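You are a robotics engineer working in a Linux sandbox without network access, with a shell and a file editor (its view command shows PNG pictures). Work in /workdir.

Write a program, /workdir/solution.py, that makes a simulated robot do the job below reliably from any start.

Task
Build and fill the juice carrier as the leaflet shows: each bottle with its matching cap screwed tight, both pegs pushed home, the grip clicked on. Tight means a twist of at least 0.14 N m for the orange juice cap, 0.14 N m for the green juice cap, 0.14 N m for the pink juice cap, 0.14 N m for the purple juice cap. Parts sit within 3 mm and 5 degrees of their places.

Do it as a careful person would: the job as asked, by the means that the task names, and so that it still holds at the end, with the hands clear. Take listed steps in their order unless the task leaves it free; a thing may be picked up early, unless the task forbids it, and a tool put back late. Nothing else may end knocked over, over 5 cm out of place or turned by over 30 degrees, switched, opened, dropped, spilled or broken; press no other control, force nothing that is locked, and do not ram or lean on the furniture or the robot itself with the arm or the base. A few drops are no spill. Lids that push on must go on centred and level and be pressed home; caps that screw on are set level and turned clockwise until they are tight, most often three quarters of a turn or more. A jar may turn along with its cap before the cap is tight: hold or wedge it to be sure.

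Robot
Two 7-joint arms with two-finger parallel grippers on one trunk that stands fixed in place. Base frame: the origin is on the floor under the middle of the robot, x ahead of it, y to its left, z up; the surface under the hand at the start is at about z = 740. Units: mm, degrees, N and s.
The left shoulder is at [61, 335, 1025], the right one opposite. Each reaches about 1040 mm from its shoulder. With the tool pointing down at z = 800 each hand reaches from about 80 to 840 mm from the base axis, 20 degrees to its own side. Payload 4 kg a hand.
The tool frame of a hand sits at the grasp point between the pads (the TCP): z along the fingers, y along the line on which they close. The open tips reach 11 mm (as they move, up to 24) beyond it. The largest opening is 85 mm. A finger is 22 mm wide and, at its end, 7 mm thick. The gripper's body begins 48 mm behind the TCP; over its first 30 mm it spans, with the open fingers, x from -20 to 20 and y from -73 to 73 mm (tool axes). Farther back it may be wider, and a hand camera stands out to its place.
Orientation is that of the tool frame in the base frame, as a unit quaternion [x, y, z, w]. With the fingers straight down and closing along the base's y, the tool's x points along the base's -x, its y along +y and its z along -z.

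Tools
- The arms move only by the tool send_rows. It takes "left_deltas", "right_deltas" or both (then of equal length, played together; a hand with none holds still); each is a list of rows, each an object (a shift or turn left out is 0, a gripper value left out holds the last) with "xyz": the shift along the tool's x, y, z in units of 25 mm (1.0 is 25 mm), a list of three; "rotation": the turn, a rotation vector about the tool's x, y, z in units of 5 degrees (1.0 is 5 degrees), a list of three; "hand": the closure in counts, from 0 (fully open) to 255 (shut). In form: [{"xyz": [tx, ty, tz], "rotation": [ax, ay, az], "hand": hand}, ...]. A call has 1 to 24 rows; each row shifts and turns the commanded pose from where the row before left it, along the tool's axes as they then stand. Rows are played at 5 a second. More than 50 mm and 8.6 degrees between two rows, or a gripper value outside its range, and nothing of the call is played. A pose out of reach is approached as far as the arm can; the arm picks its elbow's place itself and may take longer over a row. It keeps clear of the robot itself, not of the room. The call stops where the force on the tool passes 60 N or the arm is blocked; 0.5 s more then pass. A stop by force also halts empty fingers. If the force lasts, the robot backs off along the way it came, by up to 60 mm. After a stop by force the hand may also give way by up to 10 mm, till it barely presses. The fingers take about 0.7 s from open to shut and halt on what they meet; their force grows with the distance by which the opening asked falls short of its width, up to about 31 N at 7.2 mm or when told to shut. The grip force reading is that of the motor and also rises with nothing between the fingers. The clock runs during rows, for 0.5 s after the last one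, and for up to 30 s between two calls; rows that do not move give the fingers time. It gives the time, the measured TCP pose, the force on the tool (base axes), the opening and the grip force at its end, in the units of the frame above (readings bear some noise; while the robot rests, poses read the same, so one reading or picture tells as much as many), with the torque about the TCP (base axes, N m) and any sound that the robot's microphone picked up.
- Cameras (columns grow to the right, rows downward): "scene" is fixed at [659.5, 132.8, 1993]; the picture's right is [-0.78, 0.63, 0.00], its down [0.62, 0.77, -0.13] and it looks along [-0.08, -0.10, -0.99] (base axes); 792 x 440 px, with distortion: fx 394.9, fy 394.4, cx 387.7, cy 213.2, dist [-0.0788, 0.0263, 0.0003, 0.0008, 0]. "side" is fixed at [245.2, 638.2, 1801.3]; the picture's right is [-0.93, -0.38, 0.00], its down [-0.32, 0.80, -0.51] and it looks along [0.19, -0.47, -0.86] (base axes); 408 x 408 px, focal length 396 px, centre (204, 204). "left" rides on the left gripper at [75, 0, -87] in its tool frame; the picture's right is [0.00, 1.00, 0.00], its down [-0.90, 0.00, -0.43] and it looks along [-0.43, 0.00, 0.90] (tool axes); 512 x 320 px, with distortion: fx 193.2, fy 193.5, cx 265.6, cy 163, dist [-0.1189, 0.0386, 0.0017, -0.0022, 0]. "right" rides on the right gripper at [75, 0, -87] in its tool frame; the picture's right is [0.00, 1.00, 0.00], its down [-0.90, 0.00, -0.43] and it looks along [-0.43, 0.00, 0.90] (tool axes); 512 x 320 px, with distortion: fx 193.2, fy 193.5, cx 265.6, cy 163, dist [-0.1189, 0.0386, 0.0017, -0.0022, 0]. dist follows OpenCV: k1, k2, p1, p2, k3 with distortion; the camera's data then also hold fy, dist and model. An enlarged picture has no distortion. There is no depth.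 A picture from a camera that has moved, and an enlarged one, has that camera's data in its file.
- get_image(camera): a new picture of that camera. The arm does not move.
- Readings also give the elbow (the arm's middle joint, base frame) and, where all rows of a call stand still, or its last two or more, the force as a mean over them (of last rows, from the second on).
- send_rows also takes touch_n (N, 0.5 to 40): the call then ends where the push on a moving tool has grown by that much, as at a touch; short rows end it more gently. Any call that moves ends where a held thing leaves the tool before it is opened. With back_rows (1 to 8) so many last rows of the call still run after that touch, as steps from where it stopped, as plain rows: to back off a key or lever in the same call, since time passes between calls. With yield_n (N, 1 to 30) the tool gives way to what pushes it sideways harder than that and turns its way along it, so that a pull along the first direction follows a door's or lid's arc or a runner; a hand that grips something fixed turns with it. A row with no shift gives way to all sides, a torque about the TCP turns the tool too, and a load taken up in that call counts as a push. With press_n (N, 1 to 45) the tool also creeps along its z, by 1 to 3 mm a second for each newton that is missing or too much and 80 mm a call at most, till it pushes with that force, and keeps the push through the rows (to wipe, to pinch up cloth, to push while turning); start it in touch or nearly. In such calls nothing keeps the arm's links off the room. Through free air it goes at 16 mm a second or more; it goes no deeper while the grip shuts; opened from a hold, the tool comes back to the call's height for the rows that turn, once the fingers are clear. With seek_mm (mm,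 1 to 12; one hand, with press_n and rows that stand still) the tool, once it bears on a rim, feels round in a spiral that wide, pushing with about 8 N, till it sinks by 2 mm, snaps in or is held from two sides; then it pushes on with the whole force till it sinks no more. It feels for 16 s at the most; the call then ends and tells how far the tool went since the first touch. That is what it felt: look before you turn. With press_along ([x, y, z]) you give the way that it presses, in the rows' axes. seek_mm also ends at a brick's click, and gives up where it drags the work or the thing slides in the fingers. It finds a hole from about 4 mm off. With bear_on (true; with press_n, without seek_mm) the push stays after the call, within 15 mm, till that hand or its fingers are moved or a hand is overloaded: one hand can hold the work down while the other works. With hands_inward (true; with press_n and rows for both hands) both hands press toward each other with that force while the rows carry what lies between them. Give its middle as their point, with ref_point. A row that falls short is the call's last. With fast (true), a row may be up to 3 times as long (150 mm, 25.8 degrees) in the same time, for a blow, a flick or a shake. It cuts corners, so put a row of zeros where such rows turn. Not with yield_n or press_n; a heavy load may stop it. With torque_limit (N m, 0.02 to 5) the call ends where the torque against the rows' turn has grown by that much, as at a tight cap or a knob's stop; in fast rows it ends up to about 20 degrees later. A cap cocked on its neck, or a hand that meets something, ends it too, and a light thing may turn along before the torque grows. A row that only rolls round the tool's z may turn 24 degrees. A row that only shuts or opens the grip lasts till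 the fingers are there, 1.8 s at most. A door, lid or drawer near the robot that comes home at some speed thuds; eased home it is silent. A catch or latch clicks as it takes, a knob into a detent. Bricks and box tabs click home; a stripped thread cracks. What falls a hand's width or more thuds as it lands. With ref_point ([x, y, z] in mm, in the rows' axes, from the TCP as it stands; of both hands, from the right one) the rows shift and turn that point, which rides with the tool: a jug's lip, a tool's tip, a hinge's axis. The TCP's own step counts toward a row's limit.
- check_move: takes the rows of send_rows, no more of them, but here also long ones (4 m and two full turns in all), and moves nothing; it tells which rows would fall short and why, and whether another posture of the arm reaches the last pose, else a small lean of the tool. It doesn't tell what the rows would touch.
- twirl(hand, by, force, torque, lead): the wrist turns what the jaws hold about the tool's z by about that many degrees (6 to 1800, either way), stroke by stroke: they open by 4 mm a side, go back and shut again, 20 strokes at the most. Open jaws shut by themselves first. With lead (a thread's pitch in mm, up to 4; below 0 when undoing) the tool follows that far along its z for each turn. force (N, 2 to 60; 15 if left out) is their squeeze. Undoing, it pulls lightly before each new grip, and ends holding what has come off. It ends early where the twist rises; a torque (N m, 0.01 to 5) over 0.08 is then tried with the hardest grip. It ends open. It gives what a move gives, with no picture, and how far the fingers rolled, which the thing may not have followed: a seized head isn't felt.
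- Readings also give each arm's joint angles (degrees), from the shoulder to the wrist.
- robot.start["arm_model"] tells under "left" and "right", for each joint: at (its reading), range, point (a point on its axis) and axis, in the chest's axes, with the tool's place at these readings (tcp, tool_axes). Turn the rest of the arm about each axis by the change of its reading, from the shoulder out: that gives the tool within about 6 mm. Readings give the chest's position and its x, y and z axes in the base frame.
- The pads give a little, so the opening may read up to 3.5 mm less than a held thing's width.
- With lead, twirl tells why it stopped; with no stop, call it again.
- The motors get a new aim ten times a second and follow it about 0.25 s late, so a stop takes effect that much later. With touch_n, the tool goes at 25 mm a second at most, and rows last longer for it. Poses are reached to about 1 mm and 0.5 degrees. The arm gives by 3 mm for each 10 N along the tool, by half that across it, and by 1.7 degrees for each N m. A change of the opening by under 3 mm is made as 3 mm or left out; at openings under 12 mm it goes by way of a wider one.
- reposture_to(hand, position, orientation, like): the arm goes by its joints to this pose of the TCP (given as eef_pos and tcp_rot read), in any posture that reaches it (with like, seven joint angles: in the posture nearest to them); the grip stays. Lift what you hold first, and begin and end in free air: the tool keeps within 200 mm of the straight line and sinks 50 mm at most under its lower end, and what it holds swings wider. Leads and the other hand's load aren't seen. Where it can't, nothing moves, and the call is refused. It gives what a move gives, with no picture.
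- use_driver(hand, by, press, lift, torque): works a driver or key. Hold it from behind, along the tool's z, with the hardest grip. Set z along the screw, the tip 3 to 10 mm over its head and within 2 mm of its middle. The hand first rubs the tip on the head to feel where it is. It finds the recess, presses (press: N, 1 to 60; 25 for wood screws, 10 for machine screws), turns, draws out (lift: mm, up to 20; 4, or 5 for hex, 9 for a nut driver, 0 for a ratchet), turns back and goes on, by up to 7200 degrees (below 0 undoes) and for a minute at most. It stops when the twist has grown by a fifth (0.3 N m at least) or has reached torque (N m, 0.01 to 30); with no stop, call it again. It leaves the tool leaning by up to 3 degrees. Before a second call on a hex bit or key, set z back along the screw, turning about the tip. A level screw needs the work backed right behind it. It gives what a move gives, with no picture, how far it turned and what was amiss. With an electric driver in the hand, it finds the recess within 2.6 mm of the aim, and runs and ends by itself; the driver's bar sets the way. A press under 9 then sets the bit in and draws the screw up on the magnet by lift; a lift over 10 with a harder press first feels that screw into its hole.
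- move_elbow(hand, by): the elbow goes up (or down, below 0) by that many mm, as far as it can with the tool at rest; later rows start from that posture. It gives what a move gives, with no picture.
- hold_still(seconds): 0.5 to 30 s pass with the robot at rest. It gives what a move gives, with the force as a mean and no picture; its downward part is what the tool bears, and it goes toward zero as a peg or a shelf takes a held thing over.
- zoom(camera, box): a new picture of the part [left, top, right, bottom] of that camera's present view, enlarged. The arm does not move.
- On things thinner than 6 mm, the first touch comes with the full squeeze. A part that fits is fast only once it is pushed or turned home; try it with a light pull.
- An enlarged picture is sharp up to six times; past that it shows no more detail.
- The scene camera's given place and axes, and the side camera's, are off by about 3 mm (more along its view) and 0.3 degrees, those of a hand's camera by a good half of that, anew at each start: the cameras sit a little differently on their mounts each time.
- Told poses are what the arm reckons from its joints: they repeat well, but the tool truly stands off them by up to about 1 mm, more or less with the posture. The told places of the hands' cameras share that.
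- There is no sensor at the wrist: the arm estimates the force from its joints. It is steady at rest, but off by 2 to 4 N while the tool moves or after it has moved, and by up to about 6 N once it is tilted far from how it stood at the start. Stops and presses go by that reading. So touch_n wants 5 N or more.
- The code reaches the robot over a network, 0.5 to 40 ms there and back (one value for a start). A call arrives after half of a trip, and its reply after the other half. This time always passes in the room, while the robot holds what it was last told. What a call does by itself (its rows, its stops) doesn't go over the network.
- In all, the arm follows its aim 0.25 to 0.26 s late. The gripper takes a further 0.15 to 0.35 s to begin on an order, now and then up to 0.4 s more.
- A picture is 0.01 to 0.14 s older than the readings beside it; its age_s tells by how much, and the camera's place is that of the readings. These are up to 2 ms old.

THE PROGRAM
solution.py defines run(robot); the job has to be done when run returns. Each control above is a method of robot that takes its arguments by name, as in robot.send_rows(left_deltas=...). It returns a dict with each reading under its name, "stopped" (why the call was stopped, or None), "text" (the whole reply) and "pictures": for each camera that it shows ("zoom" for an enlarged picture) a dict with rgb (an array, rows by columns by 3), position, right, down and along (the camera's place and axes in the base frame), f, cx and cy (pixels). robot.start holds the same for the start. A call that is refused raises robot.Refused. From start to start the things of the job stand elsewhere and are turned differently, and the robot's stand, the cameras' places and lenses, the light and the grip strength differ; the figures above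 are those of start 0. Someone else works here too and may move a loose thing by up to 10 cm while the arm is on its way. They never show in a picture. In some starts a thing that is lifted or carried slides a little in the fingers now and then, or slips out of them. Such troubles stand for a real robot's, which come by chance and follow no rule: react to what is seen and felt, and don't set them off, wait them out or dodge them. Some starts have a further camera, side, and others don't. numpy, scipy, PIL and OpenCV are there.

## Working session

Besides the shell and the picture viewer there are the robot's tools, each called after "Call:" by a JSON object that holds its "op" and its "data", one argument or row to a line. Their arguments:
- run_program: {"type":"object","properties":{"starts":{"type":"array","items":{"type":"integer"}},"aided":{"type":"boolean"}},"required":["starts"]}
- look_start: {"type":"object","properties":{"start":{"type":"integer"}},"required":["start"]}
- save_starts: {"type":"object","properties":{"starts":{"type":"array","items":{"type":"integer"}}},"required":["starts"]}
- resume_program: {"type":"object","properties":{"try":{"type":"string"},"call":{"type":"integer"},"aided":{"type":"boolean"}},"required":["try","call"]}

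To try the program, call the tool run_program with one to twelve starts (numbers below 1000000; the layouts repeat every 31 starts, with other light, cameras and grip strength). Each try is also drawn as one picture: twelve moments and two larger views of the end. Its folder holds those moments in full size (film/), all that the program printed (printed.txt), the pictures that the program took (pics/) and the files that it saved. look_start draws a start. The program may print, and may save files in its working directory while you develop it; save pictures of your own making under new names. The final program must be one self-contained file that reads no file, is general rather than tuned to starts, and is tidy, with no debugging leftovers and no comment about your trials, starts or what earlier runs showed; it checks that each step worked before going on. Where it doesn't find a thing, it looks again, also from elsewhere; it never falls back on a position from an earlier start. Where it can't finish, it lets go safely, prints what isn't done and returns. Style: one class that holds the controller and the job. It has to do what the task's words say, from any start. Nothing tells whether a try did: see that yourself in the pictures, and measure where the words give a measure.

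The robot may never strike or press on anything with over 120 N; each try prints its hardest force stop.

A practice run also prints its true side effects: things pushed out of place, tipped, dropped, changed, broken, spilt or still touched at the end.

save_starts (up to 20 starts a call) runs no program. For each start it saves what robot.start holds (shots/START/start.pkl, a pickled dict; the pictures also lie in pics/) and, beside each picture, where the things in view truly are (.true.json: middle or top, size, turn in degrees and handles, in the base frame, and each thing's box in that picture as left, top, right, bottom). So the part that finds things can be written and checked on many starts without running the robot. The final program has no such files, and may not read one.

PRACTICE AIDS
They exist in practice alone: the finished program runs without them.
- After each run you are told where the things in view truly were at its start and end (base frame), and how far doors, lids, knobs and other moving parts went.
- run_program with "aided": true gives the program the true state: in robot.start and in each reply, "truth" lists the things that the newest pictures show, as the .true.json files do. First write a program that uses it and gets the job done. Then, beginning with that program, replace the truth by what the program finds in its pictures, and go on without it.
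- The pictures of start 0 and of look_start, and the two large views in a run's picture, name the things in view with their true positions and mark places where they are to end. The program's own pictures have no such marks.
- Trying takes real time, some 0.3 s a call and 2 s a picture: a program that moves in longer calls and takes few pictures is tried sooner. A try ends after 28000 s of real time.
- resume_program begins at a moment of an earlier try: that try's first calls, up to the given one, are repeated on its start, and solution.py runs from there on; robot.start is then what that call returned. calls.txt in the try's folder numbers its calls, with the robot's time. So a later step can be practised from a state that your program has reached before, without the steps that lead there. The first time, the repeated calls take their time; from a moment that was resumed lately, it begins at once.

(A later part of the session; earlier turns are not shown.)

```bash
cd /workdir && sed -n 1,520p solution.py
```

```text
"""Builds and fills the juice carrier.

Lengths are in mm, angles in degrees, forces in N. A pose is a 4x4 matrix in the robot's base frame.
"""
import contextlib
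import functools
import itertools
import operator

import cv2
import numpy as np
from scipy.ndimage import gaussian_filter, map_coordinates
from scipy.optimize import least_squares
from scipy.spatial import ConvexHull, cKDTree
from scipy.spatial.transform import Rotation

X, Y, Z = np.eye(3)
inv, norm = np.linalg.inv, np.linalg.norm
rank = operator.itemgetter(0)          # options are tuples that begin with their cost or score


# ------------------------------------------------------------------ poses

def frame(position=(0, 0, 0), yaw=0.0):
    c, s = np.cos(np.radians(yaw)), np.sin(np.radians(yaw))
    return np.array([[c, -s, 0, position[0]], [s, c, 0, position[1]], [0, 0, 1, position[2]], [0, 0, 0, 1]], float)


def turn(rotvec):
    pose = np.eye(4)
    pose[:3, :3] = cv2.Rodrigues(np.radians(np.asarray(rotvec, float)))[0]
    return pose


def apply(pose, points):
    return np.asarray(points, float) @ pose[:3, :3].T + pose[:3, 3]


def swing(a, b):
    """The shortest turn that takes direction a to direction b."""
    return turn(unit(np.cross(a, b)) * np.degrees(np.arctan2(norm(np.cross(a, b)), np.dot(a, b))))


def about(point, pose):
    return frame(point) @ pose @ frame(np.negative(point))


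def place_of(pose):
    return pose[:3, 3]


def yaw_of(pose):
    return np.degrees(np.arctan2(pose[1, 0] - pose[0, 1], pose[0, 0] + pose[1, 1]))


def rotvec_of(pose):
    return Rotation.from_matrix(pose[:3, :3]).as_rotvec(degrees=True)


def moved(pose, axes, step):
    """The pose after a shift (step[:3]) and a turn (step[3:]) in the given axes."""
    return axes @ frame(step[:3]) @ turn(step[3:]) @ inv(axes) @ pose


def unit(v):
    return v / np.maximum(norm(v, axis=-1, keepdims=True), 1e-9)


def wrap(angle, period=360):
    return (angle + period / 2) % period - period / 2


# ------------------------------------------------------------------ shapes

def box(x, y, z):
    return np.array(list(itertools.product(x, y, z)), float)


def plate(outline, thickness):
    return np.array([(x, y, z) for x, z in outline for y in (-thickness / 2, thickness / 2)], float)


def ring(radius, z, half=0.0, n=24):
    """A circle, or with half > 0 a square with corners of that radius."""
    angle = (np.arange(n) + 0.5) * 2 * np.pi / n
    c, s = np.cos(angle), np.sin(angle)
    r = radius / np.cos(np.pi / n / 1.5)
    return np.c_[r * c + half * np.sign(c), r * s + half * np.sign(s), np.full(n, z)]


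def mirrored(*pieces, axis=0):
    return [piece * (1 - 2 * np.eye(3)[axis] * flip) for piece in pieces for flip in (0, 1)]


def side_marks(distance, half, low, high, yaws):
    """Upright rectangles on the sides that face in those directions."""
    return [apply(frame(yaw=yaw), box((distance,), (-half, half), (low, high))[[0, 2, 3, 1]]) for yaw in yaws]


def edge_rows(a, b, n1, n2, spacing):
    """Points along an edge, each with the edge's direction and the normals of its two faces."""
    n = max(1, int(norm(b - a) / spacing))
    return [[a + (b - a) * (t + 0.5) / n, unit(b - a), n1, n2] for t in range(n)]


def hull_edges(hull, spacing):
    rows = []
    for i, neighbours in enumerate(hull.neighbors):
        for j in neighbours[neighbours > i]:
            n1, n2 = hull.equations[i, :3], hull.equations[j, :3]
            if n1 @ n2 < 0.9999:
                rows += edge_rows(*hull.points[np.intersect1d(hull.simplices[i], hull.simplices[j])], n1, n2, spacing)
    return np.array(rows)


def hull_skin(hull, spacing):
    """Points all over the surface, about that far apart."""
    points = []
    for a, b, c in hull.points[hull.simplices]:
        n = int(1.5 * max(norm(b - a), norm(c - a)) / spacing) + 1
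        u, v = np.triu_indices(n + 1)
        points.append(a + np.outer(u, b - a) / n + np.outer(n - v, c - a) / n)
    points = np.vstack(points)
    return points[np.unique(np.floor(points / spacing), axis=0, return_index=True)[1]]


def shape(*pieces, marks=(), spacing=3.0, bevel=0.5, bare=()):
    """A body made of convex pieces, each given by its corner points, with flat marks given by their corners.

    The pieces whose numbers are in bare do not have the body's colour.
    """
    hulls = [ConvexHull(piece) for piece in pieces]
    planes = [np.unique(hull.equations.round(5), axis=0) for hull in hulls]
    edges = []
    for k, hull in enumerate(hulls):
        rows = hull_edges(hull, spacing)
        for other in planes[:k] + planes[k + 1:]:
            rows = rows[(rows[:, 0] @ other[:, :3].T + other[:, 3]).max(1) > 0.4]
        edges.append(rows)
    for mark in marks:
        normal = unit(np.cross(mark[1] - mark[0], mark[2] - mark[1]))
        edges += [edge_rows(mark[k - 1], mark[k], normal, normal, spacing) for k in range(len(mark))]
    corners = np.vstack(pieces)
    return {"pieces": pieces, "planes": planes, "edges": np.vstack(edges), "bevel": bevel, "corners": corners,
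            "bare": bare,
            "skin": np.vstack([hull_skin(hull, 2 * spacing) for hull in hulls]),
            "bounds": np.array([corners.min(0), corners.max(0)]), "middle": (corners.min(0) + corners.max(0)) / 2}


def skins(bodies):
    return np.vstack([apply(pose, model["skin"]) for model, pose in bodies])


@functools.cache
def gripper_boxes(gap):
    """The gripper with its camera and wrist, as boxes (lowest and highest corner) in the tool frame."""
    h = gap / 2
    tip = np.sqrt(57.15 ** 2 - (h - 5.5) ** 2) - 33
    knuckle = 64 + 0.22 * h
    finger = [[(-11, h, tip - 7), (11, h + 7.5, tip)], [(-11, h, tip - 40), (11, h + 14, tip - 7)],
              [(-18, h, -60), (18, h + 14, tip - 38)]]
    depths, widths = np.linspace(tip - 41, -62, 6), np.linspace(min(h + 28, knuckle), knuckle, 6)
    finger += [[(-14, h, depths[k + 1]), (14, widths[k + 1], depths[k])] for k in range(5)]
    other = [[(a[0], -b[1], a[2]), (b[0], -a[1], b[2])] for a, b in finger]
    body = [[(-14, -knuckle, -80), (14, knuckle, -62)], [(-20, -43, -100), (20, 43, -48)],
            [(-54, -14, -122), (0, 14, -80)], [(0, -14, -130), (102, 14, -78)],
            [(-38, -22, -150), (38, 22, -92)], [(-22, -38, -150), (22, 38, -92)],
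            [(0, -45, -172), (80, 45, -140)], [(-44, -44, -355), (44, 44, -140)]]
    return np.array(finger + other + body, float)


def lowest_point(tool, gap):
    boxes = gripper_boxes(gap)
    return (apply(tool, boxes.mean(1))[:, 2] - (boxes[:, 1] - boxes[:, 0]) / 2 @ np.abs(tool[2, :3])).min()


def box_distance(points, bounds):
    """Smallest distance from the points to the boxes; below zero where a point is inside."""
    if not len(points):
        return np.inf
    beyond = np.abs(points[:, None] - bounds.mean(1)) - (bounds[:, 1] - bounds[:, 0]) / 2
    return (norm(np.maximum(beyond, 0), axis=2) + np.minimum(beyond.max(2), 0)).min()


# ------------------------------------------------------------------ pictures

def as_view(picture, correction=np.eye(4)):
    """A picture with its camera's pose, its tones on a logarithmic scale, and its colours against its grey parts."""
    pose = frame(picture["position"])
    pose[:3, :3] = Rotation.from_matrix(np.c_[picture["right"], picture["down"], picture["along"]]).as_matrix()
    r, g, b = np.log(cv2.GaussianBlur(picture["rgb"].astype(np.float32), (0, 0), 1.0) + 25).transpose(2, 0, 1)
    tones = np.dstack([0.25 * (r + g + b), r - b, 1.2 * g - 0.6 * (r + b)])
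    some = tones[::4, ::4].reshape(-1, 3)
    chroma = norm(some[:, 1:], axis=1)
    light, u, v = (tones - np.median(some[chroma <= max(0.25, chroma.min())], axis=0)).transpose(2, 0, 1)
    return {**picture, "pose": correction @ pose, "tones": tones, "covers": [], "paints": {},
            "colours": (np.degrees(np.arctan2(v, u)), np.hypot(u, v), light), "vacant": np.ones_like(light)}


def project(view, points):
    p = apply(inv(view["pose"]), points)
    depth = np.maximum(p[..., 2], 1.0)
    x, y = p[..., 0] / depth, p[..., 1] / depth
    if "dist" in view:
        k1, k2, p1, p2, _ = view["dist"]
        r2 = x * x + y * y
        k = 1 + k1 * r2 + k2 * r2 * r2
        x, y = x * k + 2 * p1 * x * y + p2 * (r2 + 2 * x * x), y * k + p1 * (r2 + 2 * y * y) + 2 * p2 * x * y
    return np.stack([view["cx"] + view["f"] * x, view["cy"] + view.get("fy", view["f"]) * y], -1) - 0.5


def point_under(view, uv, height):
    """The point at that height which the pixel shows."""
    flat = (np.array(uv, float) + 0.5 - (view["cx"], view["cy"])) / (view["f"], view.get("fy", view["f"]))
    flat = cv2.undistortPoints(flat[None, None], np.eye(3), np.array(view.get("dist", np.zeros(5)), float))[0, 0]
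    eye, ray = place_of(view["pose"]), view["pose"][:3, :3] @ (*flat, 1)
    return eye + ray * (height - eye[2]) / min(ray[2], -0.1)


def sample(image, uv):
    uv = uv.astype(np.float32)
    return cv2.remap(image, uv[..., 0], uv[..., 1], cv2.INTER_LINEAR, borderMode=cv2.BORDER_REPLICATE)


def hidden(points, eye, model, pose):
    """Which of the points the body hides from the eye."""
    back = inv(pose)
    start = apply(back, points)
    way = apply(back, eye) - start
    result = np.zeros(len(points), bool)
    for planes in model["planes"]:
        offset, rate = start @ planes[:, :3].T + planes[:, 3], way @ planes[:, :3].T
        t = -offset / np.where(np.abs(rate) < 1e-9, 1e-9, rate)
        enter = np.where(rate <= -1e-9, t, 0).max(1).clip(0)
        leave = np.where(rate > -1e-9, t, 1).min(1).clip(None, 1)
        result |= enter < leave
    return result


def unhidden(points, eye, bodies):
    shown = np.ones(len(points), bool)
    for model, pose in bodies:
        shown[shown] = ~hidden(points[shown], eye, model, pose)
    return shown


def visible_edges(view, model, pose, others):
    """Points and directions of the outline and the sharp edges that the picture should show."""
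    eye = place_of(view["pose"])
    point = apply(pose, model["edges"][:, 0])
    along, n1, n2 = (model["edges"][:, 1:] @ pose[:3, :3].T).transpose(1, 0, 2)
    sight = unit(eye - point)
    f1, f2, bend = (n1 * sight).sum(1), (n2 * sight).sum(1), (n1 * n2).sum(1)
    outline = f1 * f2 <= 0
    keep = outline | ((f1 > 0.12) & (f2 > 0.12) & ((bend < 0.5) | (bend > 0.9999)))
    keep &= np.abs((along * sight).sum(1)) < 0.98
    outward = unit(n1 + n2)
    across = unit(np.cross(along, sight))
    across *= np.sign((across * outward).sum(1))[:, None]
    point = point + model["bevel"] * (np.where(outline[:, None], across, outward) - (n1 + n2) / (1 + bend)[:, None])
    point, along, outward = point[keep], along[keep], outward[keep]
    uv = project(view, point)
    height, width = view["rgb"].shape[:2]
    keep = (uv > 3).all(1) & (uv < (width - 4, height - 4)).all(1) & ((point - eye) @ view["pose"][:3, 2] > 20)
    lifted = point + (0.5 * model["bevel"] + 0.3) * outward
    keep[keep] = unhidden(lifted[keep], eye, [(model, pose), *others, *view["covers"]])
    return point[keep], along[keep]


def edge_profiles(view, point, along, reach):
    """Strength of the picture's edges on a line across each model edge, in half pixels."""
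    uv = project(view, point)
    tangent = unit(project(view, point + 0.1 * along) - uv)
    normal = tangent[:, ::-1] * (1, -1)
    line = uv[:, None] + np.arange(-reach - 1, reach + 1.1, 0.5)[None, :, None] * normal[:, None]
    tones = sum(sample(view["tones"], line + s * tangent[:, None]) for s in (-2, 0, 2)) / 3
    return uv, normal, norm(tones[:, 4:] - tones[:, :-4], axis=2) / 2


def nearest_peaks(strength, expected, window):
    """Offset (pixels) and worth (0 to 1) of the best edge near the expected offset on each line."""
    middle = strength.shape[1] // 2
    left, centre, right = strength[:, :-2], strength[:, 1:-1], strength[:, 2:]
    offset = (np.arange(1, strength.shape[1] - 1) - middle) / 2
    offset = offset + 0.25 * (left - right) / np.minimum(left - 2 * centre + right, -1e-9)
    worth = np.where((centre >= left) & (centre > right), centre / (centre + 0.03), 0)
    best = (worth * np.exp(-0.5 * ((offset - expected[:, None]) / window).clip(-9, 9) ** 2)).argmax(1)
    rows = np.arange(len(best))
    return np.where(worth[rows, best] > 0, offset[rows, best], middle), worth[rows, best]


def best_step(flow, strength, state, scatter, rng):
    """Random search, coarse to fine, for the step that puts most model edges on picture edges."""
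    pick = rng.permutation(len(flow))[:300]
    flow, worth = flow[pick], (strength / (strength + 0.03))[pick].astype(np.float32)
    middle = worth.shape[1] // 2
    steps = np.vstack([np.zeros(6), 1.2 * scatter * rng.standard_normal((3000, 6))])
    size = scatter * norm(flow, axis=1).mean()
    for shrink in (0.35, 0.17, 0.08, 0.04, 0.02):
        blur = max(0.7, 0.8 * shrink * size)
        table = cv2.GaussianBlur(cv2.dilate(worth, np.ones((1, 2 * int(blur) + 1))), (0, 1), 1.5 * blur)
        table -= table.mean(1, keepdims=True)
        table[:, [0, -1]] = 0
        index = np.rint(middle + 2 * steps @ flow.T).astype(int).clip(0, 2 * middle)
        score = table[np.arange(len(flow)), index].mean(1) - 0.002 * ((steps + state) ** 2).sum(1)
        elite = steps[np.argsort(-score)[:30]]
        steps = np.vstack([elite, np.repeat(elite, 25, 0) + shrink * scatter * rng.standard_normal((750, 6))])
    return elite[0]


def fit(model, pose, views, spread, axes=None, others=()):
    """The pose near the given one at which the model's edges lie on the pictures' edges.

    spread is the expected error, as shifts and turns in the given axes (the body's own if left out).
    The result's support is the share of the edges that were found.
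    """
    axes = pose if axes is None else axes
    spread = np.asarray(spread, float)
    rng = np.random.default_rng(0)
    state = np.zeros(6)
    for scatter in (1.0, 0.3, 0.0, 0.0):
        now = moved(pose, axes, state * spread)
        nudges = [moved(pose, axes, (state + 0.01 * e) * spread) @ inv(now) for e in np.eye(6)]
        parts = []
        for view in views:
            point, along = visible_edges(view, model, now, others)
            if len(point):
                uv = project(view, point)
                flow = np.stack([project(view, apply(nudge, point)) - uv for nudge in nudges], 2) / 0.01
                parts.append((view, point, along, flow))
        if sum(len(part[1]) for part in parts) < 12:
            return {"pose": pose, "support": 0.0, "count": 0, "matches": []}
        reach = int(min(70, 6 + 2.5 * scatter * max(norm(part[3], axis=(1, 2)).mean() for part in parts)))
        probes = [edge_profiles(view, point, along, reach) for view, point, along, _ in parts]
        flow = np.vstack([np.einsum("nk,nkj->nj", probe[1], part[3]) for probe, part in zip(probes, parts)])
        strength = np.vstack([probe[2] for probe in probes])
        step = best_step(flow, strength, state, scatter, rng) if scatter else np.zeros(6)
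        for window in (2.0, 1.5, 1.0, 1.0, 1.0):
            found, worth = nearest_peaks(strength, flow @ step, window)
            weight = 0.5 * worth ** 2 / (1 + ((found - flow @ step) / (0.7 * window)) ** 2) ** 2
            step = np.linalg.solve(flow.T @ (flow * weight[:, None]) + np.eye(6), flow.T @ (weight * found) - state)
        state = state + step
    hit = (np.abs(found - flow @ step) < 1.0) & (worth > 0.25)
    cuts = np.cumsum([len(part[1]) for part in parts])[:-1]
    matches = [(part[0], apply(inv(now), part[1]), probe[0] + f[:, None] * probe[1], probe[1], w)
               for part, probe, f, w in zip(parts, probes, np.split(found, cuts), np.split(weight, cuts))]
    return {"pose": moved(pose, axes, state * spread), "support": hit.mean(), "count": len(hit), "matches": matches}


def fit_twice(model, pose, views, near, far, axes=None, others=()):
    """The fit with the near spread, unless the one with the far spread is clearly better."""
    near, far = [fit(model, pose, views, spread, axes, others) for spread in (near, far)]
    return far if far["support"] > near["support"] + 0.12 else near


# ------------------------------------------------------------------ finding things

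def in_work_area(place):
    return 270 < place[0] < 1060 and abs(place[1]) < 660


def top_view(views, low, high, level, scale):
    """Pictures from one place, redrawn as one that looks straight down on that part of the table."""
    eye = place_of(views[0]["pose"])
    x, y = np.meshgrid(*[np.arange(high[k] - scale / 2, low[k], -scale) for k in (0, 1)], indexing="ij")
    points = np.dstack([x, y, np.full_like(x, level)])
    rgb, known = np.zeros(points.shape, np.float32), np.zeros(x.shape, bool)
    for view in views:
        uv = project(view, points)
        local = apply(inv(view["pose"]), points)
        inside = (uv > 1).all(2) & (uv < np.array(view["rgb"].shape[1::-1]) - 2).all(2)
        inside &= norm(local[..., :2], axis=2) < 2 * local[..., 2]
        part = sample(view["rgb"].astype(np.float32), uv)
        if (inside & known).any():
            part *= rgb[inside & known].mean(0) / part[inside & known].mean(0)
        rgb[inside], known = part[inside], known | inside
    rgb[~known] = np.median(rgb[known], axis=0)
    return as_view({"rgb": rgb.clip(0, 255).astype(np.uint8), "position": eye, "right": -Y, "down": -X, "along": -Z,
                    "f": (eye[2] - level) / scale, "cx": (high[1] - eye[1]) / scale, "cy": (high[0] - eye[0]) / scale})


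def paint_map(view, paint):
    """How well (0 to 1) each pixel fits a colour."""
    if paint not in view["paints"]:
        view["paints"][paint] = np.prod([(np.minimum(value - low, high - value) / soft + 1).clip(0, 1) for
                                         value, (low, high), soft in zip(view["colours"], paint, (4, 0.08, 0.1))], 0)
    return view["paints"][paint]


def fill(image, uv, value):
    cv2.fillConvexPoly(image, cv2.convexHull((16 * uv.clip(-1e4, 1e4)).astype(np.int32)), value, cv2.LINE_8, 4)


def blank_out(view, model, pose, margin=2.5):
    """Marks the pixels that show a body as accounted for."""
    for piece in model["pieces"]:
        grown = apply(pose, (piece[:, None] + margin * np.r_[np.eye(3), -np.eye(3)]).reshape(-1, 3))
        if ((grown - place_of(view["pose"])) @ view["pose"][:3, 2]).min() > 5:
            fill(view["vacant"], project(view, grown), 0)


def match(view, parts, pose, reach):
    """Lays the outlines of coloured parts (model, paint, pose in the group) over the picture, up to reach (mm) aside.

    Returns the best score and its pose. The score is the share of the right colours inside less that just outside.
    """
    paints = list({paint: None for _, paint, _ in parts})
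    pieces = [(apply(pose @ place, piece), 255 if k in model["bare"] else paints.index(paint) + 1)
              for model, paint, place in parts for k, piece in enumerate(model["pieces"])]
    corners = np.vstack([points for points, _ in pieces])
    middle = (corners.min(0) + corners.max(0)) / 2
    depths = (corners - place_of(view["pose"])) @ view["pose"][:3, 2]
    pixel, uv = depths.mean() / view["f"], project(view, corners)
    if depths.min() < 30 or np.ptp(uv, axis=0).max() > 1500:
        return -1.0, pose
    halo, reach = int(7 / pixel) + 1, int(reach / pixel)
    low = uv.min(0) - halo - 1
    size = (np.ptp(uv, axis=0) + 2 * halo + 4).astype(int)
    labels = np.zeros(size[::-1], np.uint8)
    for points, label in sorted(pieces, key=lambda piece: piece[0][:, 2].max()):
        fill(labels, project(view, points) - low, label)
    around = (cv2.dilate(labels, np.ones((2 * halo + 1,) * 2)) > 0) & (cv2.dilate(labels, np.ones((3, 3))) == 0)
    painted = max(1, ((labels > 0) & (labels < 255)).sum())
    window = np.array([[1, 0, reach - low[0]], [0, 1, reach - low[1]]]), tuple((size + 2 * reach).tolist())
    score = 0
    for label, paint in enumerate(paints, 1):
        found = cv2.warpAffine(paint_map(view, paint), *window) * cv2.warpAffine(view["vacant"], *window)
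        weights = ((labels == label) / painted - around / around.sum()).astype(np.float32)
        score = score + cv2.matchTemplate(found, weights, cv2.TM_CCORR)
    _, best, _, shift = cv2.minMaxLoc(score)
    return best, frame(point_under(view, project(view, middle) + shift - reach, middle[2]) - middle) @ pose


def settle(view, parts, rest, pose, reach, sweep):
    """Matches a group that rests in that way near the pose, then fits its first part's edges.

    Returns the pose and its merit: 1 for a thing in plain sight, about half of that for a half hidden one.
    """
    pivot = pose @ inv(rest) @ frame(apply(rest, parts[0][0]["middle"]))
    score, pose = max((match(view, parts, moved(pose, pivot, (0, 0, 0, 0, 0, angle)), reach)
                       for angle in {-sweep, 0, sweep}), key=rank)
    result = fit(parts[0][0], pose, [view], (reach / 5, reach / 5, 0.05, 0.01, 0.01, 0.01 + sweep),
                 frame(place_of(pose)), [(model, pose @ place) for model, _, place in parts[1:]])
    return result["pose"], score * (0.1 + 1.1 * result["support"])


def search(view, parts, rest, yaws):
    """Pose and merit of the best match anywhere on the table, for a group that rests at that height and lean."""
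    corners = apply(rest, np.vstack([apply(place, model["corners"]) for model, _, place in parts]))
    middle, size = (corners.min(0) + corners.max(0)) / 2, norm(np.ptp(corners, axis=0)[:2])
    pixels = size * view["f"] / (view["pose"][2, 3] - middle[2])
    mass = np.max([paint_map(view, paint) for _, paint, _ in parts], 0) * view["vacant"]
    inner, outer = [cv2.blur(cv2.blur(mass, (n, n)), (n, n)) for n in (int(0.4 * pixels) | 1, int(pixels) | 1)]
    contrast, best, tried = inner - outer, (rest, 0.0), 0
    while best[1] < 0.7 and tried < 5 and contrast.max() > 0.06:
        peak = cv2.minMaxLoc(contrast)[3]
        cv2.circle(contrast, peak, int(0.6 * pixels) + 1, 0, -1)
        place = point_under(view, peak, middle[2])
        if in_work_area(place):
            tried += 1
            score, pose = max((match(view, parts, frame(place, yaw) @ frame(-middle) @ rest, 10 + size / 5)
                               for yaw in yaws), key=rank)
            if score > 0.75 * best[1]:
                found = settle(view, parts, rest, pose, 8 + size / 25, np.ptp(yaws[:2]) / 3)
                best = max(best, found, key=lambda found: found[1])
    return best


def paint_share(view, model, paint, pose, others):
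    """How much of what the picture should show of a body has its colour. Pixels that are accounted for count less."""
    points = apply(pose, 0.9 * model["skin"] + 0.1 * model["middle"])
    uv = project(view, points)
    shown = (uv > 0).all(1) & (uv < view["rgb"].shape[1::-1]).all(1)
    shown[shown] = unhidden(points[shown], place_of(view["pose"]), [*others, *view["covers"]])
    return sample(paint_map(view, paint) * (0.3 + 0.7 * view["vacant"]), uv[shown][None]).mean() if shown.any() else 0.0


def colour_cloud(views, paint, grid, others, holes):
    """For each point of the grid, how far the pictures speak for (1) or against (-2) a thing of that colour there.

    Holes in the colour up to that size (mm), as print and labels leave them, count as coloured.
    """
    cloud, points = np.zeros(grid.shape[:3]), grid.reshape(-1, *grid.shape[2:])
    for view in views:
        eye, size = place_of(view["pose"]), view["rgb"].shape[1::-1]
        scale = view["f"] / norm(points.mean((0, 1)) - eye)
        known = skins([*others, *view["covers"]])
        uv = project(view, known).round().astype(int)
        inside = (uv >= 0).all(1) & (uv < size).all(1) & ((known - eye) @ view["pose"][:3, 2] > 20)
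        depth = np.full(size[::-1], 1e4, np.float32)
        np.minimum.at(depth, tuple(uv[inside].T[::-1]), norm(known[inside] - eye, axis=1))
        depth = cv2.erode(depth, np.ones((int(7 * scale) | 1,) * 2))
        uv = project(view, points)
        shown = (uv > 0).all(2) & (uv < size).all(2) & (norm(points - eye, axis=2) < sample(depth, uv) + 5)
        found = paint_map(view, paint)
        own = cv2.morphologyEx(found * view["vacant"], cv2.MORPH_OPEN, np.ones((5, 5)))
        filled = cv2.morphologyEx(own, cv2.MORPH_CLOSE, np.ones((int(holes * scale) | 1,) * 2))
        worth = np.max([3 * own - 2, 2.6 * filled - 2, 2.15 * found - 2], 0)
        cloud += np.where(shown, sample(worth, uv), -0.1).reshape(cloud.shape) / len(views)
    return cloud


def cloud_poses(model, cloud, grid):
    """Different poses in which the model fills the cloud's brightest part, the best first."""
    rng, count, step = np.random.default_rng(0), 240, grid[1, 0, 0, 0] - grid[0, 0, 0, 0]
    points = rng.permutation(model["skin"])[:160] - model["middle"]
    radius = norm(points, axis=1).max()
    bright = gaussian_filter(cloud.clip(0), 1.5).ravel() ** 4 + 1e-12
    places = grid.reshape(-1, 3)[rng.choice(cloud.size, count, p=bright / bright.sum())]
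    square = Rotation.create_group("O")[rng.integers(24, size=count)]
    turns = (Rotation.from_rotvec(np.outer(rng.uniform(0, 2 * np.pi, count), Z)) * square).as_matrix()
    for blur, stride in ((3, 0.5), (2, 0.3), (1.2, 0.15), (0.7, 0.06), (0.5, 0.03)):
        table = gaussian_filter(cloud, blur)
        for _ in range(5):
            scale = stride * np.r_[0, rng.uniform(0.1, 1, 15)][:, None]
            spins = rng.standard_normal((count, 16, 3)) * scale * rng.choice((0.1, 1), (count, 16, 3))
            tried = Rotation.from_rotvec(spins.reshape(-1, 3)).as_matrix().reshape(count, 16, 3, 3) @ turns[:, None]
            spots = places[:, None] + radius / 2 * scale * rng.standard_normal((count, 16, 3))
            index = (points @ tried.swapaxes(2, 3) + spots[:, :, None] - grid[0, 0, 0]) / step
            scores = map_coordinates(table, np.moveaxis(index, -1, 0), order=1, cval=-1).mean(2) - 0.002 * spots[..., 2]
```

```bash
cd /workdir && sed -n 520,960p solution.py
```

```text
            scores = map_coordinates(table, np.moveaxis(index, -1, 0), order=1, cval=-1).mean(2) - 0.002 * spots[..., 2]
            best = np.arange(count), scores.argmax(1)
            turns, places = tried[best], spots[best]
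    poses, edges, outline = [], cKDTree(model["edges"][:, 0]), np.vstack([model["corners"], model["edges"][::5, 0]])
    for k in np.argsort(-scores[best]):
        pose = frame(places[k])
        pose[:3, :3] = turns[k]
        pose = pose @ frame(-model["middle"])
        if all(edges.query(apply(inv(other) @ pose, outline))[0].max() > 2.6 for other in poses):
            poses.append(pose)
        if len(poses) == 14:
            break
    return poses


def can_lie(model, pose, others, table):
    """Whether a body at that pose touches the table or another body, and is sunk in neither."""
    points = apply(pose, model["skin"])
    depths = [points[:, 2] - table]
    for body, place in others:
        local = apply(inv(place), points)
        depths += [(local @ planes[:, :3].T + planes[:, 3]).max(1) for planes in body["planes"]]
    depths = np.min(depths, 0)
    return depths.min() < 6 and points[:, 2].min() > table - 4 and (depths < -2).mean() < 0.06


def locate(model, paint, views, spot, others, table):
    """Fits a body that lies in any way near the spot to pictures from several sides."""
    radius = norm(model["bounds"][1] - model["middle"])
    step = (radius + 50) / 36
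    across, heights = step * np.arange(-36, 37), np.arange(table - 3 * step, table + radius + 140, step)
    grid = np.stack(np.meshgrid(spot[0] + across, spot[1] + across, heights, indexing="ij"), -1)
    cloud = np.where(grid[..., 2] > table - step, colour_cloud(views, paint, grid, others, 0.65 * radius), -1)
    others = [(body, pose) for body, pose in others if norm(apply(pose, body["skin"]) - spot, axis=1).min() < 300]

    def refined(pose):
        for shift in (2.5, 1):
            result = fit(model, pose, views, [shift] * 3 + [min(8, 90 * shift / radius)] * 3,
                         pose @ frame(model["middle"]), others)
            pose = result["pose"]
        # Each picture is judged by itself, as the camera's place is only known to a millimetre.
        singles = [fit(model, pose, [view], (0.9, 0.9, 0.9, 0.1, 0.1, 0.1), others=others) for view in views]
        result["support"] = sum(single["support"] * single["count"] for single in singles) / max(1, result["count"])
        result["share"] = np.mean([paint_share(view, model, paint, pose, others) for view in views])
        result["merit"] = (result["support"] - 0.45) * result["share"] * result["count"]
        return result

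    results = [refined(pose) for pose in cloud_poses(model, cloud, grid)]
    first = max(results, key=lambda result: result["merit"])["pose"]
    results += [refined(first @ about(model["middle"], turn(rotvec))) for rotvec in (90 * X, 180 * X, 270 * X, 180 * Z)]
    return max((result for result in results if can_lie(model, result["pose"], others, table)),
               key=lambda result: result["merit"], default=None)


def at_rest(model, pose, table):
    """The pose laid flat on the table, if it is so but for the error of measuring."""
    normals = ConvexHull(apply(pose, model["corners"])).equations[:, :3]
    flat = about(apply(pose, model["middle"]), swing(normals[normals[:, 2].argmin()], -Z)) @ pose
    flat = frame((table - apply(flat, model["corners"])[:, 2].min()) * Z) @ flat
    return flat if norm(apply(flat - pose, model["corners"]), axis=1).max() < 3.5 else pose


def reads_upright(views, pose):
    """Whether the print on a green slat is the right way up: the gap between its words is then right of the middle."""
    sights = [unit(apply(inv(pose), place_of(view["pose"])))[1] for view in views]
    view, side = views[np.abs(sights).argmax()], np.sign(max(sights, key=abs))
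    strips = [apply(pose, box(sign * side * np.arange(2.5, 8), (3 * side,), (14.5, 15.5))) for sign in (1, -1)]
    left, right = sample(view["tones"], project(view, strips))[..., 0].mean(1)
    return left > right


def rolled_right(model, views, pose, others):
    """The pose of the grip, rolled about its length so that the U of its ends has one even tone in the pictures."""
    line = np.array([(0, y, z) for y, z in itertools.product(np.linspace(-6.8, 6.8, 9), np.linspace(2, 18, 9))
                     if abs(y) > 6 or z > 17])
    axes, options = pose @ frame(model["middle"]), []
    for roll in (0, 90, 180, 270):
        rolled, unevenness, support = moved(pose, axes, (0, 0, 0, roll, 0, 0)), 0.01, 0
        for view in views:
            result = fit(model, rolled, [view], (0.9, 0.9, 0.9, 2, 0.1, 0.1), axes, others)
            facing = unit(apply(inv(result["pose"]), place_of(view["pose"])))[0]
            uv = project(view, apply(result["pose"], line + np.sign(facing) * model["bounds"][1, 0] * X))
            unevenness += max(0, abs(facing) - 0.3) * sample(view["tones"], uv[None])[..., 0].std()
            support += result["support"]
        options.append((np.log(unevenness) - support, rolled))
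    return min(options, key=rank)[1]


# ------------------------------------------------------------------ the robot and the kit

TABLE = 740.0
SIDE = {"left": 1, "right": -1}
OTHER = {"left": "right", "right": "left"}
SHOULDER = np.array([61.0, 335.0, 1025.0])
WRIST = 309.5                  # from the TCP back to the wrist's middle
ARM_SPAN = (262.0, 724.0)      # from the shoulder to the wrist
UPPER_ARM, FOREARM = 421.0, 314.5
EASY_TWIST = 15.0              # the last joint's angle from which it can turn equally far both ways
DOWN = np.diag([-1.0, 1, -1, 1])

# Poses of the tool from which its camera sees the origin.
SIGHTS = [frame(yaw=yaw) @ turn(lean * Y) @ DOWN @ frame(yaw=spin) @ frame(np.negative(spot))
          for yaw in range(0, 360, 30) for lean in (15, 35, 55) for spin in range(0, 360, 60)
          for spot in ((0, 0, 180), (-110, 0, 140), (0, 140, 150), (0, -140, 150))]

# Each model has its origin in the middle of its underside; boards lie along x.
MODELS = {
    "base": shape(box((-71.5, 71.5), (-72.9, 72.9), (0, 12)), *mirrored(
        box((63.3, 71.5), (-72.9, 72.9), (12, 78)),
        *mirrored(box((57.6, 63.3), (4.3, 58.9), (12, 78)), box((57.6, 63.3), (65.6, 72.9), (12, 78)),
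                  box((3.5, 57.6), (4.5, 7.5), (12, 20)), box((3.5, 6.5), (7.5, 59), (12, 20)), axis=1))),
    "slat": shape(box((-63, 63), (-3, 3), (0, 30)), spacing=2.0),
    "divider": shape(box((-58, 58), (-3, 3), (0, 30)), *mirrored(box((4.5, 58), (-3, 3), (30, 60))), spacing=2.0),
    "handle": shape(*mirrored(box((3.5, 63), (-4, 4), (0, 30)),
                              plate([(39.7, 139), (60.9, 139), (55.9, 165), (39.7, 165)], 8)),
                    box((-63, 63), (-4, 4), (30, 43.5)), box((-49, 49), (-4, 4), (43.5, 53)),
                    plate([(-63, 53), (63, 53), (63, 128), (60.9, 139), (-60.9, 139), (-63, 128)], 8),
                    plate([(-55.9, 165), (55.9, 165), (52, 185), (-52, 185)], 8), bevel=0.8),
    "peg": shape(box((-8.75, 8.75), (-7.9, 7.9), (0, 15.8)),
                 np.vstack([ring(3.9, -8.75, n=16), ring(3.9, -27, n=16), ring(2.1, -29.5, n=16)])[:, ::-1] + 7.9 * Z,
                 spacing=1.5, bevel=1.1),
    "grip": shape(box((-38, 38), (-9, 9), (16, 20)), *mirrored(box((-38, 38), (4.7, 9), (0, 16)), axis=1),
                  spacing=2.0, bevel=1.1),
    "bottle": shape(np.vstack([ring(10, 0, 12.5, 32), ring(10, 1.5, 14, 32), ring(10, 83.5, 14, 32), ring(14.85, 100)]),
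                    np.vstack([ring(14.85, 100), ring(14.85, 117.4)]),
                    marks=side_marks(24.1, 16.7, 43, 73, (0, 90, 180, 270)), bare=(1,)),
    "cap": shape(np.vstack([ring(18.2, 0, n=48), ring(18.2, 14, n=48)]), marks=[ring(15.2, 0, n=48)[::-1]],
                 spacing=2.0, bevel=0.9),
    "rack": shape(box((-52, 52), (-158, 60), (0, 12)), *mirrored(
        *[box((0, 50), (y + s * 4, y + s * 9), (12, 22)) for y in range(-140, 1, 35) for s in (-1, 1)],
        *[box((0, 50), (40 + s * 5, 40 + s * 10), (12, 34)) for s in (-1, 1)]), spacing=4.0),
    "leaflet": shape(np.vstack([box((0, 170), (-210, 210), (0,)), box((148,), (-210, 210), (257,))]), spacing=8.0),
}
SYMMETRY = {"leaflet": 360, "rack": 360, "base": 180, "slat": 180, "divider": 180, "handle": 180,
            "peg": 360, "grip": 180, "bottle": 90, "cap": 30}

# The ranges of hue, chroma and lightness of each thing's colour, measured against the table's grey.
WOOD = ((3, 16), (0.3, 0.8), (-0.9, 0.5))
BROWN = ((-14, 1), (0.2, 0.6), (-2, -0.2))
PAINTS = {
    "base": WOOD, "plain slat": WOOD, "divider": WOOD, "handle": WOOD, "rack": BROWN, "peg": BROWN,
    "green slat": ((70, 112), (0.2, 2), (-2, 0.3)),
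    "grip": ((-200, 200), (-1, 0.15), (-2, -0.44)),
    "leaflet": ((-200, 200), (-1, 0.25), (0.15, 2)),
    "orange cap": ((-4, 16), (0.85, 3), (-1, 0.5)), "orange bottle": ((-2, 22), (0.45, 3), (-0.6, 0.5)),
    "green cap": ((78, 112), (0.35, 3), (-1, 0.5)), "green bottle": ((28, 62), (0.25, 3), (-1, 0.5)),
    "pink cap": ((-66, -44), (0.35, 3), (-0.5, 0.5)), "pink bottle": ((-41, -15), (0.25, 3), (-0.5, 0.5)),
    "purple cap": ((-145, -104), (0.25, 3), (-1, 0.5)), "purple bottle": ((-100, -64), (0.14, 3), (-1, 0.2)),
}

# Where the boards stand across the rack.
RACK_SLOTS = {"green slat 1": -140, "plain slat 1": -105, "green slat 2": -70, "plain slat 2": -35,
              "divider": 0, "handle": 40}

# The leaflet's view from above, in the frame of the carrier's base.
CELLS = {"purple": (-32, 33.2), "pink": (32, 33.2), "orange": (-32, -33.2), "green": (32, -33.2)}
WALL = 71.5                    # from the middle to the outside of a wall with a peg hole
PEG_SEAT = np.array([80.25, 0, 52.3])
PEGS = ("peg 1", "peg 2")
CAP_HEIGHT = 106.0             # of a tight cap's rim over its bottle's foot
TIGHT = 0.2                    # N m: the twist asked for, with a margin
KIT = ["leaflet", "base", "rack", *RACK_SLOTS, *[f"{colour} {kind}" for kind in ("cap", "bottle") for colour in CELLS],
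       *PEGS, "grip"]


def kind_of(name):
    return next(word for word in name.split() if word in MODELS)


def model_of(name):
    return MODELS[kind_of(name)]


def sort_of(name):
    """The name without the number that tells two of a sort apart."""
    return name.rstrip(" 12")


def paint_of(name):
    return PAINTS[sort_of(name)]


def yaws_of(name):
    """The turns in which a thing is searched for. The leaflet faces the robot."""
    if name == "leaflet":
        return np.arange(-30, 31, 6)
    return np.arange(0, SYMMETRY[kind_of(name)], {"cap": 30, "bottle": 15, "peg": 15}.get(kind_of(name), 9))


def grasp(point, width, opening, yaw=0, pitch=0, roll=0, inset=7, cost=0.0, skew=0):
    """A hold with the pads on a point of a thing, that far (inset) from the finger tips.

    At yaw 0 the fingers come from above and close along the thing's y, with the camera on its -x side;
    pitch leans the hand towards +x. With roll the hand tips a board over in its slot, about the board's x,
    and with skew it turns a small thing on the table as the fingers close.
    "pose" is the tool's pose relative to the held thing, "pick" relative to the thing as it stands.
    """
    tip = gripper_boxes(width)[0, 1, 2]
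    pose = frame(point, yaw) @ turn(pitch * Y) @ DOWN @ frame((inset - tip) * Z)
    return {"pose": pose, "pick": moved(pose, frame((*point[:2], 5)), (0, 0, 0, roll, 0, skew)), "width": width,
            "opening": opening + 2 * (point[2] - 5) * abs(np.radians(roll)), "slack": 3 + abs(skew) / 4,
            "cost": cost + (pitch / 30) ** 2 + (roll / 4) ** 2 + (skew / 15) ** 2}


def low_grasp(width, opening, yaw, pitch, x=0.0, skew=0):
    """A hold on a low thing, with the finger tips just over the table."""
    height = 2.5 + 6 * np.cos(np.radians(pitch)) + 11 * abs(np.sin(np.radians(pitch)))
    return grasp((x, 0, height), width, opening, yaw, pitch, inset=6, skew=skew)


def bar_grasp(yaw, slant, spin, back):
    """A level hold on the handle's top bar, with the lower finger in the hand hole."""
    pose = frame(175 * Z, yaw + slant) @ turn(90 * Y) @ turn(spin * Z) @ frame(-back * Z)
    return {"pose": pose, "pick": pose, "width": 20, "opening": 30, "slack": 3, "cost": (slant / 18) ** 2 + back - 14}


LEANS = (0, 15, -15, 30, -30, 45, -45)
GRASPS = {
    "base": [grasp((64.5 * side, y, 66), 14, 40, yaw, pitch, inset=14, cost=abs(y) / 40)
             for side in (-1, 1) for y in (0, 28, -28) for yaw in (90, 270) for pitch in LEANS],
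    "slat": [grasp((0, 0, 30 - depth / 2), 6, 16, yaw, 0, roll, depth / 2, (16 - depth) / 8)
             for yaw in (0, 180) for roll in (0, 5, -5) for depth in (16, 10)],
    "divider": [grasp((43 * side, 0, 53), 6, 16, 90 - 90 * side, pitch, roll)
                for side in (-1, 1) for pitch in (0, 10, 20) for roll in (0, 4, -4, 8, -8)],
    "handle": [bar_grasp(yaw, slant, spin, back) for yaw in (90, 270) for spin in (90, 270)
               for slant, back in ((0, 14), (14, 14), (-14, 14), (28, 14), (-28, 14), (0, 20))],
    "bottle": [grasp((0, 0, 110), 28, 60, yaw, pitch, inset=8) for yaw in range(0, 360, 30) for pitch in LEANS],
    "cap": [low_grasp(37, 62, yaw, 0) for yaw in range(0, 360, 30)],
    "peg": [low_grasp(16, 40, 180, pitch, 5) for pitch in (-28, -36)],
    "grip": [{**grasp((0, 0, 14), 18, 42, yaw, pitch, inset=6), "slack": 1.5}      # on its side it is 2 mm wider
             for yaw in (0, 180) for pitch in LEANS],
}


# Holds that only serve to move a thing to another place on the table.
ROUGH_GRASPS = {
    **GRASPS,
    "cap": [low_grasp(37, 62, yaw, pitch) for yaw in range(0, 360, 20) for pitch in (0, 12, 24, 36)],
    "peg": [low_grasp(width, width + 30, yaw, pitch, x, skew) for pitch in (0, 20, -20, 35, 45, 55)
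            for width, yaw, x in ((16, 0, 0), (16, 180, 0), (38, 90, -10), (38, 270, -10))
            for skew in ((0, 15, -15, 30, -30) if width == 16 else (0,))],
    "grip": GRASPS["grip"] + [low_grasp(width, opening, yaw + side, pitch, 0, skew) for side in (0, 180)
                              for width, opening, yaw, skews in ((18, 60, 0, (0, 20, -20, 35, -35)), (76, 85, 90, (0,)))
                              for pitch in (0, 20, -20, 35, 45, 55) for skew in skews],
}

# Lines on which a fallen part can be pinched: a point, the direction, the width, and the pads' least depth past it.
PINCH_LINES = {
    "slat": [((x, 0, 15), Z, 30, 1.5) for x in (-40, 40)]
    + [((x, 0, z), Y, 6, 1.5) for x in (-40, 0, 40) for z in (8, 22)],
    "divider": [((x, 0, 30), Z, 60, 1.5) for x in (-25, 25)]
    + [((x, 0, z), Y, 6, 1.5) for x in (-43, 43) for z in (8, 52)],
    "bottle": [((0, 0, 55), Y, 47, 8)],
    "cap": [((0, 0, 7), Y, 37, 1.5)],
    "peg": [((0, 0, 7.9), Y, 16, -2.5)],
    "grip": [((0, 0, 10), X, 76, -2.5), ((0, 0, 12), Y, 18, 1.5)],
}

# The turns that leave a part looking the same, and those onto a side on which it can be laid on its way up.
SAME_TURNS = {"slat": [180 * X], "peg": [90 * X, 180 * X, 270 * X], "bottle": [90 * Z],
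              "cap": [yaw * Z for yaw in range(15, 180, 15)]}
SIDE_TURNS = {"grip": [90 * X, -90 * X], "cap": [90 * Y, -90 * Y], "bottle": [90 * Y, -90 * Y],
              "slat": [90 * X, -90 * X], "divider": [90 * X, -90 * X]}


def same_poses(name, pose):
    turns = [] if name.startswith("green slat") else SAME_TURNS.get(kind_of(name), [])
    return [pose, *[pose @ about(model_of(name)["middle"], turn(rotvec)) for rotvec in turns]]


@functools.cache
def pinches(kind):
    """Holds from all sides, for a part that has fallen."""
    holds = []
    for (point, axis, width, least), pitch, yaw, inset, aside in itertools.product(
            PINCH_LINES[kind], range(0, 360, 15), (0, 180), (-2.5, 1.5, 3.5, 8, 14), (0, 7.5, -7.5)):
        tip = gripper_boxes(width)[0, 1, 2]
        pose = frame(point) @ swing(Y, axis) @ turn(pitch * Y) @ frame((0, 0, inset - tip), yaw) @ frame(aside * X)
        if inset >= least and box_distance(apply(inv(pose), MODELS[kind]["skin"][::2]), gripper_boxes(width + 6)) > 2:
            holds.append({"pose": pose, "pick": pose, "width": width, "opening": min(85, width + 13), "slack": 4,
                          "cost": abs(aside) / 8 + max(0, 8 - inset) / 3})
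    return holds


# ------------------------------------------------------------------ the arms

def tool_pose(numbers):
    """The tool's pose from six numbers: its place, its lean from straight down (two) and its twist."""
    return frame(numbers[:3]) @ turn((*numbers[3:5], 0)) @ frame(yaw=numbers[5]) @ DOWN


def arm_vector(hand, pose):
    return place_of(pose) - WRIST * pose[:3, 2] - SHOULDER * (1, SIDE[hand], 1)


def is_level(pose):
    return pose[2, 2] > -0.3


def posture(hand, pose):
    """The seven joint angles that reach the pose with the elbow at its highest."""
    mirror = np.array([1, SIDE[hand], 1])
    x, y, z = arm_vector(hand, pose) * mirror
    span = np.clip(norm((x, y, z)), UPPER_ARM - FOREARM + 1, UPPER_ARM + FOREARM - 1)
    bend = np.arccos((span ** 2 - UPPER_ARM ** 2 - FOREARM ** 2) / (2 * UPPER_ARM * FOREARM))
    lean = np.arctan2(np.hypot(x, y), z) - np.arctan2(FOREARM * np.sin(bend), UPPER_ARM + FOREARM * np.cos(bend))
    heading, lean, bend = np.degrees([np.arctan2(y, x), lean, bend])
    forearm = frame(yaw=heading) @ turn((lean + bend) * Y)
    r = forearm[:3, :3].T @ (pose[:3, :3] * np.outer(mirror, mirror))
    sign = -1 if is_level(pose) else 1
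    wrist = np.degrees([np.arctan2(sign * r[1, 2], sign * r[0, 2]), sign * np.arccos(np.clip(r[2, 2], -1, 1)),
                        np.arctan2(-sign * r[2, 1], sign * r[2, 0])])
    return np.r_[-heading, lean, 0, bend, wrist]


def tool_numbers(hand, pose):
    """The inverse of tool_pose, with the twist inside the range of that hand's last joint."""
    lean = unit(np.cross(-Z, pose[:3, 2])) * np.degrees(np.arccos(np.clip(-pose[2, 2], -1, 1)))
    joints = posture(hand, pose)
    near = SIDE[hand] * (180 - joints[0] - joints[6] + joints[4] * np.cos(np.radians(joints[1] + joints[3])))
    return np.r_[place_of(pose), lean[:2], near + wrap(yaw_of(turn(-lean) @ pose @ DOWN) - near)]


def strain(hand, pose):
    """Zero for a comfortable pose, infinite for one out of reach."""
    arm, joints = arm_vector(hand, pose), posture(hand, pose)
    span, ahead = norm(arm), np.inf if is_level(pose) else arm[0] + max(0, SIDE[hand] * arm[1])
    heading, sway, bend, twist = np.abs(joints[[0, 4, 5, 6]] - (0, 0, 0, EASY_TWIST))
    if not ARM_SPAN[0] - 1 < span < ARM_SPAN[1] + 1 or heading > 90 or sway > 135 or bend > 113 or twist > 150:
        return np.inf
    excess = np.array([span - 680, 320 - span, 170 - ahead, heading - 65, 12 - joints[1], sway - 90, bend - 100,
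                       25 - bend, twist - 90])
    return ((excess.clip(0) / (30, 30, 20, 8, 10, 20, 8, 10, 35)) ** 2).sum()


def within_reach(hand, pose, roomy=False):
    """The pose, shifted level as far as is needed; if roomy, also so that the elbow stays ahead of the shoulder."""
    arm = arm_vector(hand, pose)
    level = np.sqrt(max(np.clip(norm(arm), ARM_SPAN[0], ARM_SPAN[1]) ** 2 - arm[2] ** 2, 0))
    under_elbow = FOREARM ** 2 - (0.98 * UPPER_ARM - arm[2]) ** 2
    if roomy and under_elbow > 0:
        level = max(level, 0.2 * UPPER_ARM + np.sqrt(under_elbow))
    return frame(unit(arm * (1, 1, 0)) * (level - norm(arm[:2]))) @ pose


def upright_tool(hand, place, twist=0.0):
    """The tool pointing down at that place, turned by so much from the middle of its range."""
    x, y, _ = np.asarray(place) - SHOULDER * (1, SIDE[hand], 1)
    return tool_pose([*place, 0, 0, np.degrees(np.arctan2(y, x)) + SIDE[hand] * (180 - EASY_TWIST + twist)])


def poses_between(hand, start, end, step=45.0):
    a, b = tool_numbers(hand, start), tool_numbers(hand, end)
    n = int(max(norm((b - a)[:3]) / step, (norm((b - a)[3:5]) + abs(b[5] - a[5])) / 8)) + 1
    return [tool_pose(a + (b - a) * (k + 1) / n) for k in range(n)]


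def rows_along(start, poses):
    steps = [inv(a) @ b for a, b in zip([start, *poses], poses)]
    return [{"xyz": (place_of(s) / 25).tolist(), "rotation": (rotvec_of(s) / 5).tolist()} for s in steps]


def closure(gap):
    return int(np.clip(round((85.1 - gap) * 3), 0, 255))


@functools.cache
def gripper_body(gap, boxes=None):
    """The gripper, or its first so many boxes, as a body that hides things and stands in the way."""
    grown = gripper_boxes(gap)[:boxes] + np.outer((-1.5, 1.5), X + Z)
    return shape(*[box(*bounds.T) for bounds in grown], spacing=5.0)


def arm_line(hand, pose):
    """Points along the middle of the arm, from the elbow to the gripper."""
    heading, lean = posture(hand, pose)[:2]
    elbow = frame(SHOULDER, -heading) @ turn(lean * Y) @ frame(UPPER_ARM * Z)
    joints = [place_of(elbow) * (1, SIDE[hand], 1), apply(pose, -WRIST * Z), apply(pose, -170 * Z)]
    return np.vstack([np.linspace(a, b, 6) for a, b in zip(joints, joints[1:])])


def arms_apart(poses):
    return cKDTree(arm_line("left", poses["left"])).query(arm_line("right", poses["right"]))[0].min()


def from_above(pose, hold, table):
    """Whether the hand comes from above and stays over the table in that hold on a thing with that pose."""
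    tool = pose @ hold["pose"]
    return tool[2, 2] < -0.49 and lowest_point(tool, hold["width"]) > table + 0.4


def partners(name, tool, gap):
    """The holds in which a hand can take over a board from the other one, whose tool has that pose on it."""
    points = skins([(gripper_body(gap + 16), tool)])[::3]
    return [{**hold, "opening": 26} for hold in GRASPS[kind_of(name)] if hold["cost"] < 0.5
            and abs(hold["pose"][:3, 2] @ tool[:3, 2]) < 0.3
            and box_distance(apply(inv(hold["pose"]), points), gripper_boxes(26)) > 8]


# ------------------------------------------------------------------ the controller

Setback = RuntimeError         # an attempt has failed, and may be made again


class CarrierJob:
    """Controls both arms and does the job."""

    def __init__(self, robot):
        self.robot = robot
        self.reading = dict(robot.start)
        self.table = TABLE
        self.things = {name: frame((0, y, 12)) for name, y in RACK_SLOTS.items()}
        self.things["rack"] = frame()                      # pose of each thing that was found and is not in a hand
        self.racked = list(RACK_SLOTS)                     # the boards that stand in the rack
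        self.built = []                                    # the parts that are in the carrier
        self.astray = {}                                   # parts that may have fallen, with where they last were
        self.held = {hand: None for hand in SIDE}          # name and pose in the tool frame
        self.grip_gap = {hand: 0.0 for hand in SIDE}       # the opening at the last grip
        self.origin = None                                 # where the held thing stood
        self.finished = []                                 # the steps done that do not add a part
        self.sounds, self.rng = [], np.random.default_rng(0)
        self.scene_error, self.tiles, self.top = None, {}, None
        self.aim = {hand: self.tool(hand) for hand in SIDE}
        self.aim_checks = {hand: 1 for hand in SIDE}
        self.at_work = sorted(SIDE, key=lambda hand: SIDE[hand] * self.aim[hand][1, 3])
        self.lens = {camera: as_view(picture) for camera, picture in robot.start["pictures"].items()}
        self.mount = {hand: inv(self.tool(hand)) @ self.lens[hand]["pose"] for hand in SIDE}
        self.mount_error = {hand: None for hand in SIDE}

    # -------------------------------------------------------------- readings and plain moves

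    def call(self, control, **arguments):
        reply = getattr(self.robot, control)(**arguments)
        self.reading.update(reply)
        self.sounds += [line for line in reply["text"].splitlines() if line.startswith("heard")]
        return reply

    def tool(self, hand):
        pose = frame(self.reading[f"{hand}_eef_pos"])
        pose[:3, :3] = Rotation.from_quat(self.reading[f"{hand}_tcp_rot"]).as_matrix()
        return pose
```

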